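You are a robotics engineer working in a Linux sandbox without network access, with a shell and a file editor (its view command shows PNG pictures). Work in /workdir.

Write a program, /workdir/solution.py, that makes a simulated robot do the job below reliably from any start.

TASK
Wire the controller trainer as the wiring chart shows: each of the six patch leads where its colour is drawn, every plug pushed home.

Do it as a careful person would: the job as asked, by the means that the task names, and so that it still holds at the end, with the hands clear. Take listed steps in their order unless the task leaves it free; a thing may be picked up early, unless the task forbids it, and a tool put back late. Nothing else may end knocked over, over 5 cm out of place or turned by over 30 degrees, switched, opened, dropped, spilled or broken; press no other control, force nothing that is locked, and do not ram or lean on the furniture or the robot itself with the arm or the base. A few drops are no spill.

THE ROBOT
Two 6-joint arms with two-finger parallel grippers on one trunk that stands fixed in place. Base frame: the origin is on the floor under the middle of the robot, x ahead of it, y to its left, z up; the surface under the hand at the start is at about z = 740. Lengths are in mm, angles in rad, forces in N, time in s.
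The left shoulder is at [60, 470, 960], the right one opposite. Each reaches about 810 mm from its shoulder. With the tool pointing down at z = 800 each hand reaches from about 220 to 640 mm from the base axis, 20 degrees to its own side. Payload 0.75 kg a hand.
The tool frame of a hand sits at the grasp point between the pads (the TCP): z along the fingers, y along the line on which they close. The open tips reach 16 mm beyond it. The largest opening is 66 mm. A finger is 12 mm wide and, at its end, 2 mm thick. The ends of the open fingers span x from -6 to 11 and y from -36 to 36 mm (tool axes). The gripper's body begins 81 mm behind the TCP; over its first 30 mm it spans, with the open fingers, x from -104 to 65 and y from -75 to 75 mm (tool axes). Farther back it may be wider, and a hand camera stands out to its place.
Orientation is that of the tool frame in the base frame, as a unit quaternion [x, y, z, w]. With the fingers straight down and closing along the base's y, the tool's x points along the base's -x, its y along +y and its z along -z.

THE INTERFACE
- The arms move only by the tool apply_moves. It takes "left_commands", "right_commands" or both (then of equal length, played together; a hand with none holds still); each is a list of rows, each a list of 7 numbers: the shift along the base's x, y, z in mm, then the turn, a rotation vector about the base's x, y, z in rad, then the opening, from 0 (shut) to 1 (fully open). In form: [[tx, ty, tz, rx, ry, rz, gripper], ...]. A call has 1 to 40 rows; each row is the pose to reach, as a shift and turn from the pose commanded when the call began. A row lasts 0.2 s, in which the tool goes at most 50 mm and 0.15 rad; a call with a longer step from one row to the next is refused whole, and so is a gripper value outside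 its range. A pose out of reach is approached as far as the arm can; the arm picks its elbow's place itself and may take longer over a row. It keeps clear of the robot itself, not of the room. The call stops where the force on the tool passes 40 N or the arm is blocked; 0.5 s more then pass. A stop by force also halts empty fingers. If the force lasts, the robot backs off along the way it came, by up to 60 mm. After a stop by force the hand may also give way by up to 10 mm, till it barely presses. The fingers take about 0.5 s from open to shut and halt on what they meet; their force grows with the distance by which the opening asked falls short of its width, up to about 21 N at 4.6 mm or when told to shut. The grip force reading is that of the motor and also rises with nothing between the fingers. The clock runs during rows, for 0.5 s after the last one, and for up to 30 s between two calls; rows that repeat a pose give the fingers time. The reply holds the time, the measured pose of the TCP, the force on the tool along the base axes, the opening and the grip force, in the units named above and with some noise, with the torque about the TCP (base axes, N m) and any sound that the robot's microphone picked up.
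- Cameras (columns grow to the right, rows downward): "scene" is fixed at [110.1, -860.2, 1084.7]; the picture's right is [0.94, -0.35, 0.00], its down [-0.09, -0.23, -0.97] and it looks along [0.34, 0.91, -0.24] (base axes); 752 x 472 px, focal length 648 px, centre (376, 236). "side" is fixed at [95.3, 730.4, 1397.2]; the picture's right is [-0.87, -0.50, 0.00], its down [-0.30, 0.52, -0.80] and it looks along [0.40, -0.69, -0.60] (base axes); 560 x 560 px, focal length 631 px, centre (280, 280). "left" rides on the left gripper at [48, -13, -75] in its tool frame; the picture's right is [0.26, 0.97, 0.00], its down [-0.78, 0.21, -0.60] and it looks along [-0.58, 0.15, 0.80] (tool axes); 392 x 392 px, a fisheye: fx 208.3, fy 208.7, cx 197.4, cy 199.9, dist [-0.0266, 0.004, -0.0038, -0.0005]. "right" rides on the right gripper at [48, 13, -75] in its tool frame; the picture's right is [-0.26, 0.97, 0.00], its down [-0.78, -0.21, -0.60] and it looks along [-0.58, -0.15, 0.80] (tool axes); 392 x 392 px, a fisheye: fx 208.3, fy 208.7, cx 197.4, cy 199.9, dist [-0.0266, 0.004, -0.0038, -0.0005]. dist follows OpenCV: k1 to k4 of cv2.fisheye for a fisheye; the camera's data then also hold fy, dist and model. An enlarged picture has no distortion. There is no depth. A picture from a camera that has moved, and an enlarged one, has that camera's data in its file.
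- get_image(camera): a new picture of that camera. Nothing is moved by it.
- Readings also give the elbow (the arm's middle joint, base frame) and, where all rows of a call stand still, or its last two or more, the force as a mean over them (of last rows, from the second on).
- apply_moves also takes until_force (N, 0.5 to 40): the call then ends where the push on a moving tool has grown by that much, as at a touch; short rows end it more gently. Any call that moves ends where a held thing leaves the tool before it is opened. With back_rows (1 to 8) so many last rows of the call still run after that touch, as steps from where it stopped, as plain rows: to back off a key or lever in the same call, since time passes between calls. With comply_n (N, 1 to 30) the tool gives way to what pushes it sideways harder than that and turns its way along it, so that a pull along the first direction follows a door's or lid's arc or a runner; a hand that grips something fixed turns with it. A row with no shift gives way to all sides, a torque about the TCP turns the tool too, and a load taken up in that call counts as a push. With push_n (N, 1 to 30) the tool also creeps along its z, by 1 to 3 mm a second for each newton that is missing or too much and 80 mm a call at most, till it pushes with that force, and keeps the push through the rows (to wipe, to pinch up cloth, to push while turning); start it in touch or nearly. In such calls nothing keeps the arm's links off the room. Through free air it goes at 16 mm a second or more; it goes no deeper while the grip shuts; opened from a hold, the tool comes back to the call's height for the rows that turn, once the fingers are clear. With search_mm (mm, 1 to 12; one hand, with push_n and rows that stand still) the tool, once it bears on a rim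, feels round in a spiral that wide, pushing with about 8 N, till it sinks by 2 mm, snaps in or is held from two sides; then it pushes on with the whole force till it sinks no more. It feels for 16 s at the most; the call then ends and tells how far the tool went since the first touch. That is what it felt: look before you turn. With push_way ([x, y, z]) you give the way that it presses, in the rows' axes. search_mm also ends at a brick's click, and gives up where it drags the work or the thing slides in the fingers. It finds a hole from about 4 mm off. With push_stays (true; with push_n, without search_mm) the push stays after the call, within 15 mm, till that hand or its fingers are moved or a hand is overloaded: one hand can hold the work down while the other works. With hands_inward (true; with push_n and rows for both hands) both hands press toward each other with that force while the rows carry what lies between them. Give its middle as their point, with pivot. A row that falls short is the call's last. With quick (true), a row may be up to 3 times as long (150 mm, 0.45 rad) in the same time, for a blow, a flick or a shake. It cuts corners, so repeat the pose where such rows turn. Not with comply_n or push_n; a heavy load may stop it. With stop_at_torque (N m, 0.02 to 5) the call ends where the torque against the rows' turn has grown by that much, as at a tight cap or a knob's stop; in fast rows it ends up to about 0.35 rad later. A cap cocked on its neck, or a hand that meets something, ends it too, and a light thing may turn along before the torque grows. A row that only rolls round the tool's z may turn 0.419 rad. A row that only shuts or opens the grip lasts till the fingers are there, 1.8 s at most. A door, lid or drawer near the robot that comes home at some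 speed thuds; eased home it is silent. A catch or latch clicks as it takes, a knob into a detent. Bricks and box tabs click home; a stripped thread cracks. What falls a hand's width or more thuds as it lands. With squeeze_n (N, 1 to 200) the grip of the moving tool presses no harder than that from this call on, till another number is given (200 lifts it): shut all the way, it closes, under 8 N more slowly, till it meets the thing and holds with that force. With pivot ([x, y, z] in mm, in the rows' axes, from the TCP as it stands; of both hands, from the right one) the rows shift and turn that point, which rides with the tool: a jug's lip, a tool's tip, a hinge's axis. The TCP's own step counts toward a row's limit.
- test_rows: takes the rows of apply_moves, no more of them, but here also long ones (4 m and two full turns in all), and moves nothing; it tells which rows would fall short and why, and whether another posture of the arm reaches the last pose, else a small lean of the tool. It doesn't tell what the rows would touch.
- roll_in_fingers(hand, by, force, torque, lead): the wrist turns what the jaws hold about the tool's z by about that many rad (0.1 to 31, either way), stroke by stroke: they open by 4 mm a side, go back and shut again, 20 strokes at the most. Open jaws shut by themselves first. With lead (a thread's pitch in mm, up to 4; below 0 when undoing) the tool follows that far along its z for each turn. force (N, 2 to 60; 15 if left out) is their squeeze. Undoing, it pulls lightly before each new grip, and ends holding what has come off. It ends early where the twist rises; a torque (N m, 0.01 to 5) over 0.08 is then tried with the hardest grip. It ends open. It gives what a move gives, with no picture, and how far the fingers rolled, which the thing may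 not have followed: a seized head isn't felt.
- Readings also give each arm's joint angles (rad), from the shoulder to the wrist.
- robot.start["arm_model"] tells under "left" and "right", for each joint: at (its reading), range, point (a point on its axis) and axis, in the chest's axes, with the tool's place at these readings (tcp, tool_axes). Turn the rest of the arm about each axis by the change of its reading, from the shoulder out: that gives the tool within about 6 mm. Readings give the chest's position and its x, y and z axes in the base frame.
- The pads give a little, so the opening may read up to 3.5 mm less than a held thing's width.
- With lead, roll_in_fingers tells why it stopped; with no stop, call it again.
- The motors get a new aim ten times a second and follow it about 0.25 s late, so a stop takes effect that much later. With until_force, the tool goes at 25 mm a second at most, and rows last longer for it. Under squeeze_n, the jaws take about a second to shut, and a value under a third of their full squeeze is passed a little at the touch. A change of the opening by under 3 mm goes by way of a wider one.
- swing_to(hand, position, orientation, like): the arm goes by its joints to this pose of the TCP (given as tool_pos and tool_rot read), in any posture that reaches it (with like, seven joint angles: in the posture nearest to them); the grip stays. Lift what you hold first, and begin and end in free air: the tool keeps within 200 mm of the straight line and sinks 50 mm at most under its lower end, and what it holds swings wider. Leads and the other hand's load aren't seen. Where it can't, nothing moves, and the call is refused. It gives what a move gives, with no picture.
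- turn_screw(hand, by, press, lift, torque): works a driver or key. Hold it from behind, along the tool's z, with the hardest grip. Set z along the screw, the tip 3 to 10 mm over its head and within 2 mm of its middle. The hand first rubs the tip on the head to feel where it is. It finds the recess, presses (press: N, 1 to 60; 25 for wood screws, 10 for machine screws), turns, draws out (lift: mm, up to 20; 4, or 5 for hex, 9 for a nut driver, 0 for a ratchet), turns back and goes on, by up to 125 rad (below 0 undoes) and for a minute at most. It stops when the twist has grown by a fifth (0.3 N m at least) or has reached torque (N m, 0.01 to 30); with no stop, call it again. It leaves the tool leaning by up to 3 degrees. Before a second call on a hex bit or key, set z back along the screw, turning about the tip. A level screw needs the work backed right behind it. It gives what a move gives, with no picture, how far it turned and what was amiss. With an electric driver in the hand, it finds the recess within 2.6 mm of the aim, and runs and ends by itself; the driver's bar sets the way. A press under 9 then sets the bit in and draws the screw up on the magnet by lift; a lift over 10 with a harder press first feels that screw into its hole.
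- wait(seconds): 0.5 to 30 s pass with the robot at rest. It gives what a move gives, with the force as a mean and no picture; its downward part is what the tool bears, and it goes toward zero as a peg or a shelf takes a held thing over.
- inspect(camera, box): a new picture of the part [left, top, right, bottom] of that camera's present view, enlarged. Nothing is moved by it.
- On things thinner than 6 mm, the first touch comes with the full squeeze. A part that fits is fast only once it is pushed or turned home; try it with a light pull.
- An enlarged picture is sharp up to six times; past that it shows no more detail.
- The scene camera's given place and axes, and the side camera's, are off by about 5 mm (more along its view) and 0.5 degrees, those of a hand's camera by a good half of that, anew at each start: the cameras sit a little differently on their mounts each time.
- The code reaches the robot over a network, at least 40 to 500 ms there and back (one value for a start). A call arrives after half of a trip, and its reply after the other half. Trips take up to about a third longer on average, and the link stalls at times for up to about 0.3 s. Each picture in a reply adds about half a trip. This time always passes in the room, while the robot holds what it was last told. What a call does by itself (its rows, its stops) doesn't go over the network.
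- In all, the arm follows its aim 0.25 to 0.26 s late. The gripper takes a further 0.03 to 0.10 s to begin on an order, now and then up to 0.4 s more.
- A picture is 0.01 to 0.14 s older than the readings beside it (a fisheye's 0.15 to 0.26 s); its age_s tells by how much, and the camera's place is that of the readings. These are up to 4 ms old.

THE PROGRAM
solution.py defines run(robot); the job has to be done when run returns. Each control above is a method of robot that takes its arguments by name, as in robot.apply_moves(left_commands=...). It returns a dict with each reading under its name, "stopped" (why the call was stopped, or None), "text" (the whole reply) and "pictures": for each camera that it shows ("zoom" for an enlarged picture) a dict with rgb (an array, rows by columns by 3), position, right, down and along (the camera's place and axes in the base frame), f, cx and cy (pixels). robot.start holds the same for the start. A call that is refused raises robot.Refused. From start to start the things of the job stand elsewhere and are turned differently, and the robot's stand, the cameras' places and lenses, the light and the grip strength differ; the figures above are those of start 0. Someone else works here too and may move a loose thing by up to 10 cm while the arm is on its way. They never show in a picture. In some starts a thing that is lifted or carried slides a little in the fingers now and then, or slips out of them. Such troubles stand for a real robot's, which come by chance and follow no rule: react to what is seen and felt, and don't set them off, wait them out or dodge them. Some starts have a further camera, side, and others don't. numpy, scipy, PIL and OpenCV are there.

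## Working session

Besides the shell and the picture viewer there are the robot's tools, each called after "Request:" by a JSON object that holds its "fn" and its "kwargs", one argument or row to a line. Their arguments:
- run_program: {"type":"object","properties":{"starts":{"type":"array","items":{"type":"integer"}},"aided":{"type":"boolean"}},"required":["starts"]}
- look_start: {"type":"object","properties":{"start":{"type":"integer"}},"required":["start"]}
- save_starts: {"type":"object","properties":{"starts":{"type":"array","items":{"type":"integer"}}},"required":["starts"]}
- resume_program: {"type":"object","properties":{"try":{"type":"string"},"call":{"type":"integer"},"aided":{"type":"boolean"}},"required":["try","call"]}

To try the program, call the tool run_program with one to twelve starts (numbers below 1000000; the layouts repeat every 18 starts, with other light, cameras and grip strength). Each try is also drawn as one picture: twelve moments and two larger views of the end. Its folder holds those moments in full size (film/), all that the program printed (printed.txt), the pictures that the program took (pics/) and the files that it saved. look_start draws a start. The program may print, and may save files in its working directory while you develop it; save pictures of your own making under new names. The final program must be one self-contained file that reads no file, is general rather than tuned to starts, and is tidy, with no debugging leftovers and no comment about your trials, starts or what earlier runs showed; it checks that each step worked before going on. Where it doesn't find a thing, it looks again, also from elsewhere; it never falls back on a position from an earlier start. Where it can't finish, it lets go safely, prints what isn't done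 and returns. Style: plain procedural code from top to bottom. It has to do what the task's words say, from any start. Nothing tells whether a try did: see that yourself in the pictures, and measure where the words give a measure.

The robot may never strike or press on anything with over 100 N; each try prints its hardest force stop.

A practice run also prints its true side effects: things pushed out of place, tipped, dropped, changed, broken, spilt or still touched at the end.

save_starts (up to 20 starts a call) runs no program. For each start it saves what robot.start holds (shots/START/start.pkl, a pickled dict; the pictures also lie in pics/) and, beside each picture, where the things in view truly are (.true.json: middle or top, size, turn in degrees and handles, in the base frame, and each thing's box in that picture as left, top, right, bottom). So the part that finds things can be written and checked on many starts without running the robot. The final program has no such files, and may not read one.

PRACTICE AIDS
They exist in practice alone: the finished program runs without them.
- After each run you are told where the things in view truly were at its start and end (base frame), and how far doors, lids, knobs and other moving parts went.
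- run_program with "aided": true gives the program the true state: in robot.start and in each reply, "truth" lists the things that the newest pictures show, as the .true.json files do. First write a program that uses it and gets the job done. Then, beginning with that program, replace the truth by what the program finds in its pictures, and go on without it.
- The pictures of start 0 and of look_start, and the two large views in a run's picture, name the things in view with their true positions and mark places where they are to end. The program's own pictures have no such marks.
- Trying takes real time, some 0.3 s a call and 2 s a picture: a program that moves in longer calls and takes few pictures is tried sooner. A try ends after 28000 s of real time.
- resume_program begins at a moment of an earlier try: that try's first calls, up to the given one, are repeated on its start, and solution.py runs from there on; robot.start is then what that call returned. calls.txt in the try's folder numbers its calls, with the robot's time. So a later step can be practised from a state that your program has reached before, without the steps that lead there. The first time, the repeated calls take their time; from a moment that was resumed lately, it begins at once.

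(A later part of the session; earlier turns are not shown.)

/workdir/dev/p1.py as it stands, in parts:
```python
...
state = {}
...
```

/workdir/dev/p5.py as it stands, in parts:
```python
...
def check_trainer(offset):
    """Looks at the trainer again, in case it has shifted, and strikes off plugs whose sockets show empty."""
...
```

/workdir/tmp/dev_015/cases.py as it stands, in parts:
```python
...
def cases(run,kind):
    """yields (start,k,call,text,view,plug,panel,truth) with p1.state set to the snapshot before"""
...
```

```bash
cd /workdir/dev; cat p5.py
```

```text
from p4 import *
#CUT


# ---------------------------------------------------------------- finding loose plugs

def body(plug):
    """The middle of a plug, which is given by its tip and the direction of its pin."""
    return plug[0] - 30 * plug[1]


def tail(plug):
    return plug[0] - 57 * plug[1]


def over_trainer(points, margin):
    middle, axes = state["panel"]
    return (np.abs((points - middle) @ axes - TRAINER_MIDDLE) < TRAINER_HALF + margin)[..., :2].all(-1)


def rest_level(points):
    """The height of a plug's axis when it lies at a place, on the table or on the trainer."""
    return table_z() + 6.05 + TRAINER_HEIGHT * over_trainer(points, -3)


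def likely_plugs(view, colour, middle, radius):
    """Candidates for loose plugs of a colour about a point, on the table and on the trainer."""
    found = []
    for level in {rest_level(point) for point in [*around(middle, radius), *around(middle, radius / 2), middle]}:
        found += [(score, (tip, pin)) for score, tip, pin in spot_plugs(view, colour, middle * FLAT + level * UP, radius)
                  if score > 0.4 and rest_level(tip - 30 * pin) == level]
    return sorted(found, key=lambda candidate: -candidate[0])


def at_rest(plug, eye):
    """Slides a plug along the line of sight till it bears on what is under it, unless it clearly hangs in the air."""
    tip, pin = plug
    points, sight = tip - PLUG[:, :1] * pin, body(plug) - eye
    gap = (points[:, 2] - PLUG[:, 1] * length(pin * FLAT) - rest_level(points) + 6.05).min()
    return (tip - sight * gap / sight[2] if gap < 0.04 * length(sight) else tip), pin


def confirm_plug(hand, colour, plug, known=False):
    """Takes a close picture of a loose plug and fits its outline; gives its exact pose, or None if it is not one."""
    view = look(hand, around(body(plug), 45))
    eye = view["place"]
    firm = 0.002 * length(body(plug) - eye), 0.1
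    options = [fit_plug(view, *plug, firm=firm) if known else (0, *plug)]
    spotted = [other for _, other in likely_plugs(view, colour, body(plug), 60)
               if length(np.cross(body(other) - body(plug), unit(body(plug) - eye))) < 22]
    guesses = (1, 0, 0), (1, 0.25, 0), (1, 0.5, 0), (1, 0, 9), (1, 0, -9), (1, 0.8, 0), (1, 1.1, 0), (-1, 0, 0), (-1, 0.7, 0)
    for other, (way, lean, slide) in itertools.product(spotted[:2], guesses):
        if max(option[0] for option in options) < 0.9:
            pin = turn(unit(np.cross(way * other[1], body(other) - eye)) * lean) @ (way * other[1])
            share, tip, pin = fit_plug(view, *at_rest((body(other) + (30 + slide) * pin, pin), eye), firm=firm)
            options.append((share - 0.1 * abs(pin[2]), tip, pin))
    share, *plug = max(options, key=lambda option: option[0])
    rested = at_rest(plug, eye)
    if share > 0.65:
        note_cables(view, body(rested), 40)
    log('confirm', colour, round(share, 2), body(rested), np.degrees(heading(plug[1])).round(), 'pitch', np.degrees(-np.arcsin(plug[1][2])).round(), 'slid', (rested[0]-plug[0])[2].round(1), view=view, plug=plug)
    return rested if share > 0.65 else None


def view_spot(spot, radius):
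    """Looks down on a place with the nearer hand that can; gives the picture, or None."""
    for hand in sorted(SIDE, key=lambda hand: length(spot - shoulder(hand)) + 0.3 * length(spot - pose(hand)[0])):
        options = view_poses(hand, spot, 300)
        if options:
            make_room(hand, spot)
            if travel(hand, options[0], table_z() + 180):
                view = look(hand, around(spot, radius))
                note_cables(view, spot, radius)
                return view
    return None


def make_room(hand, spot):
    """Parks the other hand unless it is well away from this one's work."""
    other = pose(OTHER[hand])[0]
    if SIDE[hand] * (min(spot, pose(hand)[0], key=lambda point: SIDE[hand] * point[1])[1] - other[1]) < 450:
        park(OTHER[hand])


def search_spots():
    """Places that together cover the table round the trainer."""
    middle = state["panel"][0] * FLAT + UP * (table_z() + 6)
    return [middle + [x, y, 0] for x, y in ((-60, 230), (70, 260), (70, 410), (-70, 410), (-150, 0), (-60, -230),
                                            (70, -260), (70, -410), (-70, -410), (60, 0), (-170, 180), (-170, -180))]


def find_plugs(colour, count):
    """So many loose plugs of a colour: sought where they were last seen, then everywhere."""
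    found = []
    hints = [body(plug) for plug in state["loose"].get(colour, [])]
    spots = ([np.mean(hints, axis=0)] if len(hints) > 1 and length(hints[0] - hints[1]) < 130 else []) + hints
    spots += sorted(search_spots(), key=lambda spot: min([length(spot - hint) for hint in hints], default=0))
    for spot in spots:
        if any(length(spot - body(plug)) < 15 for plug in found):
            continue
        view = view_spot(spot, 170)
        for _, plug in likely_plugs(view, colour, spot, 190)[:4] if view else []:
            if all(length(body(plug) - body(other)) > 11 for other in found):
                plug = confirm_plug(view["hand"], colour, plug)
                if plug and all(length(body(plug) - body(other)) > 9 for other in found):
                    found.append(plug)
            if len(found) == count:
                state["loose"][colour] = found
                return found
    state["loose"][colour] = found
    return found


def survey():
    """Looks the table over and notes where each lead's plugs seem to lie."""
    seen = {colour: [] for colour in COLOURS}
    for spot in search_spots()[:9]:
        view = view_spot(spot, 190)
        for colour in COLOURS if view else []:
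            seen[colour] += likely_plugs(view, colour, spot, 180)
    for colour, candidates in seen.items():
        plugs = []
        for _, plug in sorted(candidates, key=lambda candidate: -candidate[0]):
            if all(length(body(plug) - body(other)) > 18 for other in plugs):
                plugs.append(plug)
        state["loose"][colour] = plugs[:2]


def check_trainer(offset):
    """Looks at the trainer again, in case it has shifted, and strikes off plugs whose sockets show empty."""
    for reach, swing in ((30, 0.12), (130, 0.44), (130, 0.44)):
        view = view_spot(state["panel"][0] + offset, 130 + reach)
        offset = -offset
        if not view:
            continue
        middle, axes, shares, alike = locate_panel(view, *state["panel"], reach + 10, swing)
        log('tracked', middle - state['panel'][0], np.degrees(turn_of(axes @ state['panel'][1].T)), shares.sum().round(1), round(alike, 2), view=view, panel=(middle, axes))
        if alike > 0.38 and shares.sum() > 3 and axes[2, 2] > 0.995:
            sight = middle - view["place"]
            state["panel"] = middle + sight * (state["panel"][0] - middle)[2] / sight[2], about_z(heading(axes[:, 0]))
            state["stirred"] = False
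            image, mask = flatten(view, middle + 8 * UP, axes, (90, 130), 1)
            for socket, share in socket_shares(tints(image), mask, state["seated"]).items():
                if shares[socket] > 0.88 and share < 0.2:
                    log('doubt', socket, share)
                    del state["seated"][socket]
            return True
    return False


def socket_shares(image, mask, colours):
    """How much the middles of some sockets show the colours given for them, in a flattened picture of the panel."""
    image = image - np.median(image[mask > 0], axis=0) + [*COLOURS["white"][:2], 0]
    return {socket: share_of(colour, image[int(x) + 88:int(x) + 93, int(y) + 128:int(y) + 133] + [0, 0, 0.3 * (colour == "white")]).mean()
            for socket, colour in colours.items() for x, y, _ in [SOCKETS[socket]]}


# ---------------------------------------------------------------- planning grasps

class Grasp(NamedTuple):
    angle: float  # from the fingers to the pin
    flip: float  # the turn about the fingers
    roll: float = 0  # about the plug
    skew: float = 0  # by which the closing fingers swing the plug
    shift: float = 0  # by which they push it sideways


def grasp_gap(grasp):
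    """Rolled fingers open less, so that the lower one does not keep the other from the plug."""
    return GRASP_GAP - 20 * abs(grasp.roll)


def swung(plug, skew, shift=0):
    """A lying plug after it has swung about the place where it is gripped, and slid sideways."""
    pin = about_z(skew) @ plug[1]
    return plug[0] + GRIP_AT * (pin - plug[1]) + shift * about_z(heading(pin))[:, 1], pin


def grasp_pose(plug, grasp):
    """The tool pose that holds a loose plug; the fingertips go down to what it lies on, unless it stands well up."""
    tip, pin = swung(plug, grasp.skew, grasp.shift)
    axes = (about_z(heading(pin)) @ about_y(-np.arcsin(pin[2])) @ turn([grasp.roll, 0, 0])
            @ about_y(np.pi / 2 + grasp.angle) @ about_z(grasp.flip))
    place = tip - GRIP_AT * pin - axes @ PAD
    return place * FLAT + UP * max(floor_height(plug, axes, grasp_gap(grasp)), place[2] - 5), axes


def floor_height(plug, axes, gap):
    """The tool's height when the open fingertips touch what a plug lies on."""
    return rest_level(plug[0] - GRIP_AT * plug[1]) - 6.05 - (hand_points("left", gap)[:4] @ axes[2]).min()


def way_out(hand, place, axes, gap):
    """The direction in which the open hand comes to a grasp and leaves it, or None: along the fingers if there is room."""
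    points = place + hand_points(hand, gap)[8:] @ axes.T
    needed = min(free_space(points).min(), 12) - 1
    for way in (-axes[:, 2], unit(UP - axes[:, 2]), UP):
        if (way[2] > 0.5 and joint_room(inverse(hand, place + 60 * way, axes)) > 0.02
                and free_space(np.vstack([points + back * way for back in (20, 40, 65)])).min() > needed):
            return way
    return None


def pinches(plug, place, axes):
    """How many of the fingers would sweep a cable in, as they close on a plug that lies on the table."""
    frame = about_z(heading(plug[1]))
    along, across = ((state["cables"][:, :2] - (plug[0] - GRIP_AT * plug[1])[:2]) @ frame[:2, :2]).T
    own = state["cables"][:, 2] == list(COLOURS).index(state["colour"])
    beside = across[(np.abs(along) < 10) & (np.abs(across) < 16) & (np.abs(across) > np.where(own, 12, 6))]
    tips = hand_points("left", 12)[:4] @ axes.T
    return sum((side * beside > 0).sum() > 4 and place[2] + tips[side * tips @ frame[:, 1] > 0, 2].min(initial=99) < table_z() + 5
               for side in (1, -1))


def grasp_cost(hand, plug, grasp, margin=1.0):
    """How awkward a grasp is; infinite where the arm can't do it."""
    (place, axes), gap = grasp_pose(plug, grasp), grasp_gap(grasp)
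    q = inverse(hand, place, axes)
    if joint_room(q) < 0.06 * margin:
        return np.inf
    free = clearance(hand, q, gap, skip=8)
    if free > 0 and not over_trainer(plug[0] - GRIP_AT * plug[1], -3):
        free = min(free, free_space(place + hand_points(hand, gap)[:8] @ axes.T).min() + 3)
    if free < 5 * margin or way_out(hand, place, axes, gap) is None:
        return np.inf
    end_on = abs(unit(place + axes @ mount(hand, 0)[0] - body(plug)) @ plug[1]) > 0.75
    return (bending(grasp) + 4 * max(0, 0.25 - joint_room(q)) + max(0, 20 - free) / 10 + end_on
            + among_arches(hand, q, gap) / 15 + 4 * pinches(plug, place, axes))


def bending(grasp):
    """The cost of a grasp's being other than square."""
    return 3 * abs(grasp.roll) + 12 * grasp.roll ** 2 + 3 * abs(grasp.skew) + abs(grasp.shift) / 4


def best_grasp(hand, plug, angle, flip, margin=1.0):
    """The best grasp at this angle and turn of the fingers, with its cost. One that has failed here costs more."""
    best = np.inf, None
    near_wall = over_trainer(body(plug), 30)
    grasps = [Grasp(angle, flip, *rest) for rest in itertools.product(
        (0, -0.15, 0.15, -0.3, 0.3), (0, -0.17, 0.17, -0.33, 0.33), (0, -3.5, 3.5, -7, 7) if near_wall else (0,))]
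    if joint_room(inverse(hand, *grasp_pose(plug, grasps[0]))) > -0.5:
        for grasp in sorted(grasps, key=bending):
            if bending(grasp) < best[0]:
                best = min(best, (grasp_cost(hand, plug, grasp, margin), grasp), key=lambda option: option[0])
    failures = sum(other == hand and failed.flip == flip and abs(failed.angle - angle) < 0.4 and length(spot - body(plug)) < 20
                   for other, failed, spot in state["failed"])
    return best[0] + 2.5 * failures, best[1]


def socket_place(socket):
    middle, axes = state["panel"]
    return middle + axes @ SOCKETS[socket]


def upright_pose(held, point, bearing):
    """The tool pose that puts a held plug's tip at a point, pin down, with the fingers pointing along a bearing."""
    axes = turn_onto(held[1], -UP)
    axes = about_z(bearing - heading(axes[:, 2])) @ axes
    return point - axes @ held[0], axes


def best_bearing(hand, socket, held, margin=1.0, shunned=()):
    """The best direction from which a hand plugs into a socket, with its cost."""
    point, options = socket_place(socket), [(np.inf, 0)]
    taken = np.reshape([socket_place(other) for other in state["seated"]], (-1, 3))
    for bearing in np.arange(-2.4, 2.41, 0.08):
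        low, high = (inverse(hand, *upright_pose(held, point + height * UP, bearing)) for height in (-14, 70))
        room = min(joint_room(low), joint_room(high))
        if room > 0.05 * margin:
            eye = camera_pose(hand, low, np.r_[np.zeros(6), state["offsets"][hand][6:]])[0]
            free = clearance(hand, low, RELEASE_GAP, skip=8)
            hidden = free_space(np.linspace(eye, point + 20 * UP, 12)[1:-2]).min() < 6
            if free > 4 * margin:
                cables = np.maximum(0, 1 - length((taken - eye) * FLAT) / 120).sum()
                cost = 4 * max(0, 0.35 - room) + max(0, 18 - free) / 5 + hidden + 0.2 * abs(low[3]) + 1.5 * cables
                options.append((cost + sum(max(0, 1 - 3 * abs(bearing - other)) for other in shunned), bearing))
    return min(options)


def socket_costs(socket):
    """For each hand and each angle of the grasp, how awkward it is to plug into a socket."""
    return {(hand, angle): best_bearing(hand, socket, (PAD + GRIP_AT * pin, pin))[0] + 4 * abs(angle - READY_ANGLE)
            for hand in SIDE for angle in READY_ANGLES for pin in [about_y(angle)[:, 2]]}


def plan_direct(plug, costs):
    """The cost, the hand and the grasp to take a plug straight to the socket whose costs are given."""
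    best = np.inf, None, None
    for (hand, angle), socket_cost in sorted(costs.items(), key=lambda item: item[1]):
        if socket_cost < best[0]:
            cost, grasp = best_grasp(hand, plug, angle, np.pi)
            best = min(best, (cost + socket_cost, hand, grasp), key=lambda option: option[0])
    return best


def plan_picks(plug):
    """All ways to pick a plug up: their costs, hands and grasps."""
    for margin in (1, 0.2):
        picks = [(*best_grasp(hand, plug, angle, flip, margin), hand) for hand in SIDE for flip in (0, np.pi)
                 for angle in np.radians([50, 65, 90, 115, 130])]
        if min(pick[0] for pick in picks) < 8:
            break
    return [(cost, hand, grasp) for cost, grasp, hand in picks if grasp]


def staging_places():
    """Plug poses on the table before and beside the trainer."""
    middle, axes = state["panel"]
    spots = [(x, y) for x in (-130, -150, -170) for y in range(-240, 241, 40)]
    spots += [(x, side * y) for x in (-90, -50, -10, 30, 70) for y in (185, 210, 235, 260) for side in (1, -1)]
    return [(middle + axes @ [x, y, 6.05 - TRAINER_HEIGHT] + 30 * pin, pin)
            for x, y in spots for pin in (about_z(angle)[:, 0] for angle in np.arange(-5, 6) * 0.35)]


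def drag_cost(place, partner):
    """How badly a plug that is laid at a place drags its loose partner, draws the cable over the trainer or crowds it."""
    apart = length((tail(place) - tail(partner)) * FLAT)
    return (max(0, apart - 260) / 30 + 3 * over_trainer(np.linspace(tail(place), tail(partner), 12), 5).any()
            + max(0, 90 - length(body(place) - body(partner))) / 15)


def plan_move(plug, picks, costs, anchor, partner):
    """The cost, the hand, the grasp and the place to lay a plug down, so that it can be plugged in from there.

    Its tail is to stay near the anchor, which is the lead's first socket, and clear of the other leads.
    """
    takers = {hand: min((cost, angle) for (other, angle), cost in costs.items() if other == hand and angle > READY_ANGLE - 0.1)
              for hand in SIDE}
    cables = KDTree(state["cables"][state["cables"][:, 2] != list(COLOURS).index(state["colour"]), :2])
    places = []
    for place in staging_places():
        strain = length((tail(place) - anchor) * FLAT) - SLACK
        room = free_space(np.array([place[0], place[0] - 75 * place[1]])).min()
        if room < 15 or strain > 25:
            continue
        crowd = max(0, 36 - cables.query([place[0][:2], body(place)[:2], tail(place)[:2]], 5)[0][:, -1].min()) / 9
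        edge = max(0, -(body(place) - state["panel"][0]) @ state["panel"][1][:, 0] - 150) / 25
        outward = unit((tail(place) - anchor) * FLAT)
        spring = 0.25 * np.cross(place[1], outward)[2]
        ready = min([9] + [cost + grasp_cost(hand, swung(place, spring), Grasp(angle, np.pi))
                           for hand, (cost, angle) in takers.items() if cost < np.inf])
        tried = sum(max(0, 2 - length(place[0] - other[0]) / 30) for other in state["tried"])
        places.append((ready + crowd + edge + tried + (drag_cost(place, partner) if partner else 0)
                       + max(0, strain + 25) / 15 + max(0, 45 - room) / 20
                       + abs(wrap(heading(place[1]) - heading(plug[1]))) / 2 + (1 - place[1] @ outward) / 3, place))
    best = np.inf, None, None, None
    for cost, place in sorted(places, key=lambda option: option[0]):
        for pick_cost, hand, grasp in picks:
            if cost + pick_cost < best[0]:
                total = cost + pick_cost + grasp_cost(hand, place, Grasp(*grasp[:2]))
                best = min(best, (total, hand, grasp, place), key=lambda option: option[0])
    return best
```

```bash
cd /workdir/dev; cat p6.py; cat rec.py; cat brief.py
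```

```text
from p5 import *
#CUT


# ---------------------------------------------------------------- handling plugs

def holding(hand):
    return 9.5 < width(hand) < 12.6


def in_room(hand, held):
    """A held plug's pose in the room, from its pose in the tool frame."""
    place, axes = pose(hand)
    return place + axes @ held[0], axes @ held[1]


def in_hand(hand, plug):
    """A plug's pose in the tool frame, centred between the pads."""
    place, axes = pose(hand)
    return (plug[0] - place) @ axes * [1, 0, 1], unit(plug[1] @ axes * [1, 0, 1])


def lower(hand, place, axes):
    """Comes straight down to a pose, so that the fingertips just bear on what may be under them."""
    for _ in range(3):
        glide(hand, place + 7 * UP, axes, step=6)
        if length((pose(hand)[0] - place) * FLAT) < 1.7:
            break
    for _ in range(3):
        glide(hand, place - 2 * UP, axes, step=4)
        if pose(hand)[0][2] - place[2] < 1.5 or state["reading"][hand + "_ft_force"][2] > 4 or state["reading"]["stopped"]:
            break


def withdraw(hand):
    """Opens the fingers a little and draws them away from a plug."""
    set_gap(hand, max(state["gap"][hand], RELEASE_GAP, min(width(hand) + 10, 35) if not state["gap"][hand] else 0))
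    place, axes = pose(hand)
    way = way_out(hand, place, axes, state["gap"][hand])
    glide(hand, place + 40 * (UP if way is None else way) + 12 * UP, step=10)


def pick(hand, plug, grasp):
    """Picks up a loose plug; gives its pose in the tool frame, or None."""
    state["failed"].append((hand, grasp, body(plug)))
    make_room(hand, body(plug))
    place, axes = grasp_pose(plug, grasp)
    way = way_out(hand, place, axes, grasp_gap(grasp))
    set_gap(hand, grasp_gap(grasp))
    if not travel(hand, inverse(hand, place + 65 * way, axes), table_z() + 160):
        return None
    for back in (45, 26):
        glide(hand, place + back * way, axes, step=8)
        plug = confirm_plug(hand, state["colour"], plug, True) or plug
        grasp = best_grasp(hand, plug, *grasp[:2], 0.2)[1]
        if not grasp:
            log('regrasp None')
            return None
        place, axes = grasp_pose(plug, grasp)
        way = way_out(hand, place, axes, grasp_gap(grasp))
    if grasp_gap(grasp) != state["gap"][hand]:
        set_gap(hand, grasp_gap(grasp))
    lower(hand, place, axes)
    error = pose(hand)[0] - place
    log('down', error @ about_z(heading(plug[1])), np.degrees(turn_of(axes.T @ pose(hand)[1])), state["reading"][hand + "_ft_force"], 'grasp', np.degrees(grasp[:4]).round(), grasp.shift, 'pinch', pinches(plug, place, axes))
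    if length(error) < 7:
        set_gap(hand, 0)
        place, axes = pose(hand)
        above = place[2] - floor_height(plug, axes, grasp_gap(grasp))
        tip, pin = swung(plug, grasp.skew, grasp.shift)
        held = in_hand(hand, (tip + UP * (above if above < 2 and not grasp.roll else 0), pin))
        log('grip', width(hand), held[0], np.degrees(np.arctan2(held[1][0], held[1][2])).round())
        if holding(hand):
            glide(hand, place + 55 * UP)
        if holding(hand):
            state["failed"].pop()
            return held
    log('lost', width(hand))
    state["stirred"] = True
    withdraw(hand)
    return None


def see_held(hand, held, known):
    """Measures how a plug sits in the fingers. A known pose is kept unless the plug has clearly slid."""
    place, axes = pose(hand)
    tip, pin = in_room(hand, held)
    view = look(hand, around(tip - 12 * pin, 24))
    options = [fit_plug(view, tip + along * pin + across * axes[:, 1], pin, last=30, firm=(0.4, 0.3))
               for along, across in ((0, 0), (4, 0), (-4, 0), (0, 2.5), (0, -2.5))]
    kept = fit_plug(view, tip, pin, last=30, reaches=(0.7, 0.7), firm=(2, 2))[0]
    options.append((kept + 0.25 if known else 0.5, tip, pin))
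    share, tip, pin = max(options, key=lambda option: option[0])
    log('held', round(kept, 2), round(max(o[0] for o in options[:-1]), 2), (tip - place) @ axes, np.degrees(np.arctan2(pin @ axes[:, 0], pin @ axes[:, 2])).round(1), np.degrees(pin @ axes[:, 1]).round(1), view=view, plug=(tip, pin))
    return (tip - place) @ axes, pin @ axes


def lay_down(hand, held, plug, grasp):
    """Lays a held plug down at a pose; gives the pose in which it was left."""
    make_room(hand, body(plug))
    place, axes = grasp_pose(plug, Grasp(*grasp[:2]))
    if travel(hand, inverse(hand, place + 40 * UP, axes), table_z() + 110):
        glide(hand, place + 3 * UP, axes, step=8)
    laid = in_room(hand, held)
    log('laid', width(hand), body(laid))
    withdraw(hand)
    state["tried"].append(plug)
    return laid[0] * FLAT + UP * rest_level(body(laid)), unit(laid[1] * FLAT)


def see_socket(hand, socket, reach):
    """Where a socket is, as the hand's camera sees it now; None if the panel can't be made out."""
    middle, axes = state["sighted"]
    view = look(hand, around(middle + axes @ SOCKETS[socket], reach))
    middle, axes, shares = fit_rings(view, middle, axes, reaches=(5, 3, 2) if reach > 60 else (3, 2, 1.5), stiff=0.05)
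    log('socket', shares[socket].round(2), shares.sum().round(1), middle + axes @ SOCKETS[socket] - socket_place(socket), np.degrees(turn_of(axes @ state['panel'][1].T)), view=view, panel=(middle, axes))
    if shares[socket] < 0.3 and shares.sum() < 1.5:
        return None
    state["sighted"] = middle, axes
    return middle + axes @ SOCKETS[socket]


def aim(hand, held, socket, bearing):
    """Brings a held plug's tip down to just over its socket; gives the plug's pose in the fingers, or None."""
    target, sightings = socket_place(socket), 0
    for height in (45, 22, 8, 5, 4, 4):
        glide(hand, *upright_pose(held, target + height * UP, bearing), step=8)
        seen = see_socket(hand, socket, 90 if height > 30 else 45) if height > 6 else None
        if seen is not None:
            target, sightings = seen, sightings + 1
        if not holding(hand) or height < 30 and not sightings:
            return None
        if height > 20:
            held = see_held(hand, held, True)
        tip, pin = in_room(hand, held)
        log('aim', height, (tip - target) @ about_z(bearing), np.degrees(pin[:2]))
        if height < 10 and length((tip - target) * FLAT) < 0.8 and tip[2] - target[2] < 9:
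            break
    state["stirred"] |= length((target - socket_place(socket)) * FLAT) > 4
    return held if length((tip - target) * FLAT) < 3 else None


def push(hand, force, **search):
    """Pushes a held plug down; tells whether it has been heard to snap in."""
    send(hand, [read_pose(hand)] * 3, push_n=force, push_way=[0, 0, -1], **search)
    log('push', force, (in_room(hand, state['held'])[0] - state['target']), width(hand), state['reading'][hand + '_ft_force'], [x[:70] for x in state["reading"]["text"].split('\n') if x.startswith(('the ', 'heard'))])
    return state["snapped"]


def push_home(hand, held, socket):
    """Feels a plug into its socket and pushes it home; tells whether it is in."""
    def sunk(plug):
        return in_room(hand, plug)[0][2] < socket_place(socket)[2] - 7

    state["snapped"] = False
    state['held'], state['target'] = held, socket_place(socket)#DBG
    if push(hand, 18, search_mm=4) or sunk(held) and push(hand, 24):
        return True
    state["stirred"] = True
    state['robot'].shot(f'miss{socket}')#DBG
    if not sunk(see_held(hand, held, True)):
        return False
    set_gap(hand, RELEASE_GAP)
    set_gap(hand, 0)
    if holding(hand) and not push(hand, 24):
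        state["unsure"].add(socket)
    return holding(hand)


def plug_in(hand, held, socket):
    """Carries a held plug to its socket and pushes it home; tells whether it is in, and how it sits in the fingers."""
    bearings, state["sighted"] = [], state["panel"]
    while holding(hand) and len(bearings) < 2:
        held = see_held(hand, held, False)
        cost, bearing = best_bearing(hand, socket, held, 0.3, bearings)
        log('bearing', hand, socket, round(cost, 1), np.degrees(bearing).round())
        make_room(hand, socket_place(socket))
        above = inverse(hand, *upright_pose(held, socket_place(socket) + 70 * UP, bearing))
        if cost == np.inf or not travel(hand, above, table_z() + 160):
            break
        aimed = aim(hand, held, socket, bearing)
        if aimed and push_home(hand, aimed, socket):
            return True, aimed
        state["stirred"] = True
        bearings.append(bearing)
        glide(hand, pose(hand)[0] + 55 * UP, step=8)
    return False, held


# ---------------------------------------------------------------- the job

def carry(plug, partner, hand, grasp, place, held=None):
    """Takes a plug, which may be held already, to another place on the table."""
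    log('move', hand, grasp and np.degrees(grasp[:4]).round(), place and body(place), place and np.degrees(heading(place[1])).round())
    held = hand and (held or pick(hand, plug, grasp))
    if held:
        state["loose"][state["colour"]] = [lay_down(hand, held, place, grasp)] + ([partner] if partner else [])


def advance(colour, sockets):
    """Takes one step with a lead: plugs one end in, or lays it where it is easier to take."""
    empty = [socket for socket in sockets if socket not in state["seated"]]
    plugs = find_plugs(colour, len(empty))
    if not plugs:
        log('none found')
        state["stirred"] = True
        return
    socket, costs = empty[0], socket_costs(empty[0])
    anchor = socket_place(min(sockets, key=lambda socket: socket in empty))
    options = []
    for plug, partner in zip(plugs, plugs[::-1] if len(plugs) > 1 else [None]):
        strain = length((tail(partner) - anchor) * FLAT) - SLACK if partner else 0
        cramp = max(0, 40 - free_space(body(partner)[None])[0]) / 12 if partner else 0
        cost, hand, grasp = plan_direct(plug, costs)
        rank = min(cost, 20) + cramp + (10 + strain / 50 if strain > 0 else strain / 100)
        options.append((rank, cost, strain, hand, grasp, plug, partner))
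    _, cost, strain, hand, grasp, plug, partner = min(options, key=lambda option: option[0])
    log('plan', colour, socket, {h: round(float(costs[h, READY_ANGLE]), 1) for h in SIDE}, round(cost, 1), round(strain), hand, grasp and np.degrees(grasp[:4]).round())
    if strain > 0 and len(state["tried"]) < 4:
        move = plan_move(partner, plan_picks(partner), socket_costs(empty[1]), anchor, plug)[1:]
        if move[0]:
            return carry(partner, plug, *move)
    if cost > min(costs.values()) + 3 + len(state["tried"]):
        move = plan_move(plug, plan_picks(plug), costs, anchor, partner)[1:]
        if move[0] or not hand:
            return carry(plug, partner, *move)
    held = hand and pick(hand, plug, grasp)
    if not held:
        return
    home, held = plug_in(hand, held, socket)
    if home:
        state["seated"][socket] = colour
        state["loose"][colour] = [partner] if partner else []
    elif holding(hand):
        grasp = Grasp(np.arctan2(held[1][0], held[1][2]), np.pi)
        move = plan_move(plug, [(0, hand, grasp)], costs, anchor, partner)[1:]
        return carry(plug, partner, hand, grasp, move[2] or plug, held)
    withdraw(hand)


def wire(colour, sockets):
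    """Works at one lead till both its plugs are in. One that must come round the trainer goes into the near row first."""
    middle, axes = state["panel"]
    side = sum((body(plug) - middle) @ axes[:, 1] for plug in state["loose"][colour])
    sockets = sockets[::-1] if side * SOCKETS[sockets[0], 1] < 0 else sockets
    state.update(colour=colour, tried=[], failed=[])
    for k in range(10):
        if state["stirred"]:
            check_trainer(20 * unit([0, side, 0]))
        if all(socket in state["seated"] for socket in sockets) or state["reading"]["time_s"] > TIME_LIMIT:
            break
        advance(colour, sockets)
        state['robot'].shot(f'{colour}{k}'); state['robot'].wait(seconds=0.5); state['robot'].snap(f'{colour} {k} {len(state["seated"])}')#DBG
    state["stirred"] = True


def wire_trainer():
    """Does the whole job; tells what is left undone."""
    if not (find_trainer() or find_trainer()):
        return ["the trainer was not found"]
    log('trainer', state['panel'][0], state.get('rms'))
    wiring = read_chart(min(SIDE, key=lambda hand: length(pose(hand)[0] - state["panel"][0])))
    if not wiring:
        return ["the wiring chart could not be read"]
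    state['note'].clear()
    survey()
    state['wiring'] = wiring; state['robot'].wait(seconds=0.5); state['robot'].snap('surveyed')#DBG
    for _ in range(3):
        for colour in sorted(wiring, key=lambda colour: (abs(SOCKETS[wiring[colour][0], 1]), wiring[colour][0])):
            if any(socket not in state["seated"] for socket in wiring[colour]):
                wire(colour, wiring[colour])
        seen = [check_trainer(np.array([0, 70 * side, 0])) for side in (1, -1)]
        if len(state["seated"]) == len(SOCKETS) or state["reading"]["time_s"] > TIME_LIMIT:
            break
    return ([f"no {colour} plug is in socket {socket + 1}" for colour in wiring for socket in wiring[colour]
             if socket not in state["seated"]]
            + [f"the plug in socket {socket + 1} was not heard to snap home" for socket in state["unsure"]]
            + ["the finished wiring could not be checked by eye"] * (not any(seen)))


def let_go(hand):
    """Puts down what a hand may still hold, and parks it."""
    if not state["gap"][hand]:
        place = pose(hand)[0]
        glide(hand, place * FLAT + UP * (rest_level(place) + 25), until_force=15)
        withdraw(hand)
    park(hand)


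def run(robot):
    begin(robot)
    state['logger'] = robot.logger#DBG
    try:
        undone = wire_trainer()
    except robot.Refused as refusal:
        undone = [f"{len(SOCKETS) - len(state['seated'])} plugs, as the robot refused a move: {refusal}"]
    for hand in SIDE:
        let_go(hand)
    print("Not done: " + "; ".join(undone) if undone else "All six leads are plugged in as the chart shows.")
import pickle, numpy as np, cv2, os, time
np.set_printoptions(precision=1,suppress=True,linewidth=250)
class Rec:
    def __init__(s,robot): s.r=robot; s.start=robot.start; s.Refused=robot.Refused; s.log=[]; s.truth=robot.start.get('truth'); s.n=0; s.k=0; s.t=0; s.cams={c:dict({k:x for k,x in v.items() if k!='rgb'},size=v['rgb'].shape[:2]) for c,v in robot.start.get('pictures',{}).items() if c in('scene','side')}
    def __getattr__(s,name):
        def f(**kw):
            r=getattr(s.r,name)(**kw); s.n+=1; s.t=r.get('time_s',s.t)
            s.log.append((name,kw,{k:v for k,v in r.items() if k!='pictures'}))
            if r.get('truth'): s.truth=r['truth']
            if r.get('stopped'): s.logger('STOPPED',r['stopped'])
            return r
        return f
    def logger(s,*a,view=None,plug=None,panel=None):
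        import p3
        tag=''
        if view is not None:
            s.k+=1; tag=f' #{s.k}'; os.makedirs('dbg',exist_ok=True)
            pickle.dump((view,plug,panel),open(f'dbg/{s.k:03d}.pkl','wb'))
        for n in p3.state['note']: a=a+('NOTE',n)
        p3.state['note'].clear()
        with open('log.txt','a') as f: print(f'[{s.n} {s.t:.0f}s{tag}]',*a,file=f)
    def snap(s,name):
        import p3
        p3.state['cams']=s.cams
        pickle.dump({k:v for k,v in p3.state.items() if k not in('robot','reading','logger','views','sightings')},open(f'state_{s.n}.pkl','wb')); s.logger('=====',name)
    def shot(s,label):
        import p3
        m=p3.state['panel'][0]; ims=[]
        for cam in ('scene','side'):
            c=s.cams.get(cam)
            if not c: continue
            d=m+[-20,0,10]-np.array(c['position']); z=d@c['along']; u,v=c['cx']+c['f']*(d@c['right'])/z,c['cy']+c['f']*(d@c['down'])/z; h=c['f']*250/z
            H,W=c['size']; box=[max(0,int(u-h)),max(0,int(v-h*.7)),min(W,int(u+h)),min(H,int(v+h*.7))]
            im=s.inspect(camera=cam,box=box)['pictures']['zoom']['rgb'][...,::-1]; os.makedirs('dbg',exist_ok=True); cv2.imwrite(f'dbg/shot_{s.n:04d}_{cam}_{label}.jpg',im)
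    def save(s): pickle.dump(({k:v for k,v in s.start.items() if k!='pictures'},s.log),open('calls.pkl','wb'))
def restore(robot):
    """when resumed: load the state saved at the same robot time in an earlier run of this start"""
    import p3,glob
    t=robot.start.get('time_s',99)
    if t<1: return False
    start=os.getcwd().split('_start')[1]; want=open('/workdir/dev/resume.txt').read().split()
    f=[f'/workdir/runs/{w.split(":")[0]}/state_{w.split(":")[1]}.pkl' for w in want if w.split(':')[0].endswith('_start'+start)][0]
    p3.state.update(pickle.load(open(f,'rb'))); robot.n=int(f.split('state_')[1][:-4]); robot.t=t
    import json
    cams={c:json.load(open(g)) for c in ('left','right','scene','side') for g in glob.glob(os.path.dirname(f)+f'/pics/000_{c}.json')}
    if 'left' not in p3.state['lens']: p3.state['lens']={h:([cams[h]['cx'],cams[h]['cy']],cams[h]['f'],392) for h in ('left','right')}
    if 'cams' in p3.state: robot.cams=p3.state['cams']
    else: robot.cams={c:dict(v,size=(472,752) if c=='scene' else (560,560)) for c,v in cams.items() if c in('scene','side')}; p3.state['cams']=robot.cams
    p3.state['reading']=robot.wait(seconds=0.5)
    return True
import re,sys,glob
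for f in sorted(glob.glob(f'/workdir/runs/{sys.argv[1]}/log.txt')):
    print('==',f.split('/')[-2]); cur=[]; t0=0
    for l in open(f):
        m=re.match(r'\[(\d+) (\d+)s(?: #(\d+))?\] (\w+|=====)(.*)',l)
        if not m: cur.append(l.strip()[:100]); continue
        n,t,k,w,rest=m.groups(); rest=re.sub(r'\s+',' ',rest).replace('[ ','[').strip()
        if w=='plan':
            x=rest.split('}')[1].split(); cur.append(f"P{rest.split()[1]}(c{x[0]} s{x[1]} {x[2][0]})")
        elif w=='move':
            v=re.findall(r'-?\d+\.?\d*',rest); cur.append('M'+(f"{rest[0]}{float(v[0]):.0f}>{float(v[4]):.0f},{float(v[5]):.0f}@{float(v[7]):.0f}" if v else '-'))
        elif w=='confirm':
            x=rest.split(); p=float(rest.split('pitch ')[1].split()[0]); cur.append(('x'+k if float(x[1])<=.55 else 'c'+(f'{p:.0f}' if abs(p)>8 else '')))
        elif w=='grip': cur.append('G'+rest.split()[0])
        elif w=='down':
            v=list(map(float,re.findall(r'-?\d+\.?\d*',rest)))
            if sum(a*a for a in v[:3])>16: cur.append(f'DOWN{v[:3]}'.replace(' ',''))
        elif w=='push': cur.append('SNAP' if 'snap' in rest else 'miss'+re.findall(r'-?\d+\.?\d*',rest)[2])
        elif w=='STOPPED' and 'sank' not in rest and 'felt' not in rest and 'search' not in rest: cur.append('!'+n+rest.split('): ')[-1][:22].replace(' ','_'))
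        elif w=='laid' and float(rest.split()[0])<9: cur.append('LAID-EMPTY')
        elif w in('lost','none','regrasp','shifted','doubt','Traceback','sweep','unplug','tug'): cur.append(w+rest[:25])
        elif w=='=====':
            s=' '.join(cur); s=re.sub(r'(x\d+)( x\d+)+( x\d+)',lambda m:m.group(1)+'..'+m.group(3).strip(),s)
            print(f' {n} +{int(t)-t0}s {rest}: {s}'[:230]); cur=[]; t0=int(t)
        if 'joint path' in rest: cur.append('JP')
    if cur: print('  ',' '.join(cur)[:600])
```

```bash
cd /workdir/dev; python -m pyflakes p1.py p2.py p3.py p4.py p5.py p6.py 2>&1 | grep -v "may be undefined\|unable to detect" | head; cat fake.py | head -40; cat v12.py; cat cases.py
```

```text
python3.13: No module named pyflakes
# kinematic stand-in for checking the planner without the simulator
import sys,pickle,time
from p2 import *
np.set_printoptions(precision=2,suppress=True,linewidth=170)
class Fake:
    def __init__(s,start):
        s.start=start; s.q={h:np.delete(start[h+'_joint angles'],2) for h in SIDE}; s.rows=0
    def read(s):
        r=dict(stopped=None,text='',time_s=s.rows*.2)
        for h in SIDE:
            p,a=forward(h,s.q[h]); r.update({h+'_tool_pos':p,h+'_tool_rot':Rotation.from_matrix(a).as_quat(),h+'_joint angles':np.insert(s.q[h],2,0),h+'_gripper_width':66})
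        return r
    def apply_moves(s,**kw):
        for h in SIDE:
            if h+'_commands' in kw:
                p,a=forward(h,s.q[h])
                for row in kw[h+'_commands']: s.q[h]=inverse(h,p+row[:3],turn(row[3:6])@a,s.q[h]); s.rows+=1
        return s.read()
if __name__=='__main__':
  for st in (0,13,5,4):
    r=Fake(pickle.load(open(f'/workdir/shots/{st}/start.pkl','rb'))); begin(r); m=pickle.load(open('/workdir/tmp/trainers.pkl','rb'))[st][0]; m[2]=790; state['panel']=(m,np.eye(3))
    for h in SIDE:
        t=time.time(); park(OTHER[h]); visited=[]
        for distance, slants in ((300, (0, 0.25)), (250, (0.5,)), (260, (0, 0.25, 0.5)), (230, (0.75,)), (280, (0.25, 0.5)), (240, (0.5, 0.75))):
            options = view_poses(h, m, distance, slants)
            if not options: print('none'); continue
            visited.append(max(options, key=lambda q: min([np.abs(q - v).sum() for v in visited], default=0)))
            n=r.rows; print(st,h,len(options),visited[-1],travel(h,visited[-1],900),r.rows-n,state.pop('note',''),round(time.time()-t,2))
        print([len(view_poses(h,m+[x,SIDE[h]*y,-44],300)) for x,y in ((-130,0),(-70,250),(70,250),(70,430),(-70,430))],len(view_poses(h,m+[200,0,60],330,(0.9,1.05))))
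import p6,sys,glob
from p6 import *
from v3 import truth
import pickle,time
np.set_printoptions(precision=0,suppress=True,linewidth=170)
W={'red': [0, 6], 'blue': [1, 9], 'yellow': [2, 8], 'black': [3, 7], 'white': [4, 11], 'green': [5, 10]}
out=[]
p6.find_plugs=lambda c,n: state['loose'][c]
def pick(h,p,g): out.append(f'{h[0]}{np.degrees(g[0]):.0f}'+('' if g[1] else 'F')+(f'r{g.roll}' if g.roll else '')+(f'k{g.skew}' if g.skew else '')+(f's{g.shift}' if g.shift else '')+'P'*pinches(p,*grasp_pose(p,g))); pin=about_y(g[0])[:,2]; return PAD+35*pin,pin
def lay(h,held,p,g):
    out[-1]+=f'>{((body(p)-state["panel"][0])@state["panel"][1])[:2].round().astype(int).tolist()}@{np.degrees(heading(p[1])):.0f}'.replace(' ',''); state['tried'].append(p); return p
def plug(h,held,s):
    c,b=best_bearing(h,s,held); out[-1]+=f'={s}({c:.1f}@{np.degrees(b):.0f})'; return True,held
p6.pick=pick; p6.lay_down=lay; p6.plug_in=plug; p6.withdraw=lambda h:None; p6.check_trainer=lambda o:True
class R:
    def __getattr__(s,n): return lambda *a,**k:None
for s in map(int,sys.argv[1:]):
    views,st=pickle.load(open(f'/workdir/runs/012_start{s}/views.pkl','rb')); state.update(st); state.update(note=[],seated={},cables=np.zeros((1,3)),stirred=False,robot=R(),reading={'time_s':0},wood={})
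    m,a=locate_chart(views[5]); state['chart']=(m+a@CHART_MIDDLE,a,CHART_HALF); state['loose']={}
    for v in views:
        if v['axes'][2,2]<-.6:
            d=rays(v,np.array([196.,196])); note_cables(v,v['place']+d*(744-v['place'][2])/d[2],190)
    for t in truth(s):
        pin=about_z(np.radians(t['yaw']+90))[:,0]; state['loose'].setdefault(t['name'].split()[0],[]).append((np.array(t['centre'])+28.5*pin,pin))
    state['loose']['white']=[(p[0]+[20,-100,0],p[1]) for p in state['loose']['red']]
    t=time.time(); print('start',s,st['panel'][0],round(np.degrees(heading(st['panel'][1][:,0]))),len(state['cables']))
    for c in ('yellow','black','blue','white','red','green'):
        out.clear(); wire(c,W[c]); state['cables']=state['cables'][state['cables'][:,2]!=list(COLOURS).index(c)]
        print('  ',c,' '.join(out),'' if all(x in state['seated'] for x in W[c]) else 'FAIL')
    print('  ',round(time.time()-t),'s')
import pickle,glob,re,os,numpy as np
import p1
def cases(run,kind):
    """yields (start,k,call,text,view,plug,panel,truth) with p1.state set to the snapshot before"""
    for d in sorted(glob.glob(f'/workdir/runs/{run}')):
        if not os.path.exists(d+'/log.txt'): continue
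        log=pickle.load(open(d+'/calls.pkl','rb'))[1] if os.path.exists(d+'/calls.pkl') else []
        snaps=sorted(int(f.split('state_')[1][:-4]) for f in glob.glob(d+'/state_*.pkl')); cur=None
        for l in open(d+'/log.txt'):
            m=re.match(r'\[(\d+) (\d+)s #(\d+)\] (\w+)(.*)',l)
            if not m or m.group(4)!=kind: continue
            n,k=int(m.group(1)),int(m.group(3)); s=max([x for x in snaps if x<=n],default=snaps[0])
            if s!=cur: p1.state.update(pickle.load(open(f'{d}/state_{s}.pkl','rb'))); p1.state['note']=[]; cur=s
            view,plug,panel=pickle.load(open(f'{d}/dbg/{k:03d}.pkl','rb'))
            truth=log[n-1][2].get('truth',[]) if log else []
            yield int(d.split('_start')[1]),k,n,m.group(5),view,plug,panel,truth
```

```bash
cd /workdir/dev; cat > undefined.py <<'E'
import sys,dis,builtins,types,importlib
mod=importlib.import_module(sys.argv[1])
def walk(code):
    for i in dis.get_instructions(code):
        if i.opname in('LOAD_GLOBAL',): yield code.co_name,i.argval
    for c in code.co_consts:
        if isinstance(c,types.CodeType): yield from walk(c)
used=set()
for n,f in list(vars(mod).items()):
    f=getattr(f,'__wrapped__',f)
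    if isinstance(f,types.FunctionType) and ('workdir' in f.__code__.co_filename):
        for fn,name in walk(f.__code__):
            used.add(name)
            if name not in f.__globals__ and not hasattr(builtins,name): print('undefined',n,name)
print('unused:',[n for n in vars(mod) if n not in used and not n.startswith('__')])
E
python undefined.py p6
cat > t1.py <<'E'
import p5,p6,pickle,glob,numpy as np
from p6 import *
np.set_printoptions(precision=1,suppress=True,linewidth=200)
from cases import cases
n=0
for s,k,call,text,view,plug,panel,truth in cases('015_start15','socket'):
    state.update(stirred=True,logger=lambda *a,**k:print(*a),unsure=set())
    if view['f']>700 or k%3: continue
    p5.view_spot=lambda *a:view
    keep=state['panel'],dict(state['seated'])
    print(s,k,round(view['f']),state['seated']); print(check_trainer(np.zeros(3))); state['panel'],state['seated']=keep
    n+=1
    if n>4: break
E
python t1.py
```

```text
unused: ['functools', 'NamedTuple', 'run']
15 6 247 {}
tracked [-0.7 -0.2 -2.1] [ 0.5 -0.6  0.1] 3.3 0.81
True
15 21 306 {2: 'yellow'}
tracked [-0.9 -0.7 -1.4] [ 0.7 -0.6  0.1] 5.6 0.58
True
15 33 339 {2: 'yellow', 8: 'yellow'}
tracked [ 0.2 -2.2 -1.2] [0.7 1.  0.2] 3.4 0.47
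True
15 39 346 {2: 'yellow', 8: 'yellow'}
tracked [-11.3 -85.4  -2.1] [0.4 0.6 0.2] 2.1 0.63
tracked [-11.3 -85.4  -2.1] [0.4 0.6 0.2] 2.1 0.63
tracked [-11.3 -85.4  -2.1] [0.4 0.6 0.2] 2.1 0.63
False
15 54 247 {2: 'yellow', 8: 'yellow', 3: 'black'}
tracked [ 0.5 -0.1 -0.8] [-0.2  0.3 -0. ] 5.3 0.64
True
```

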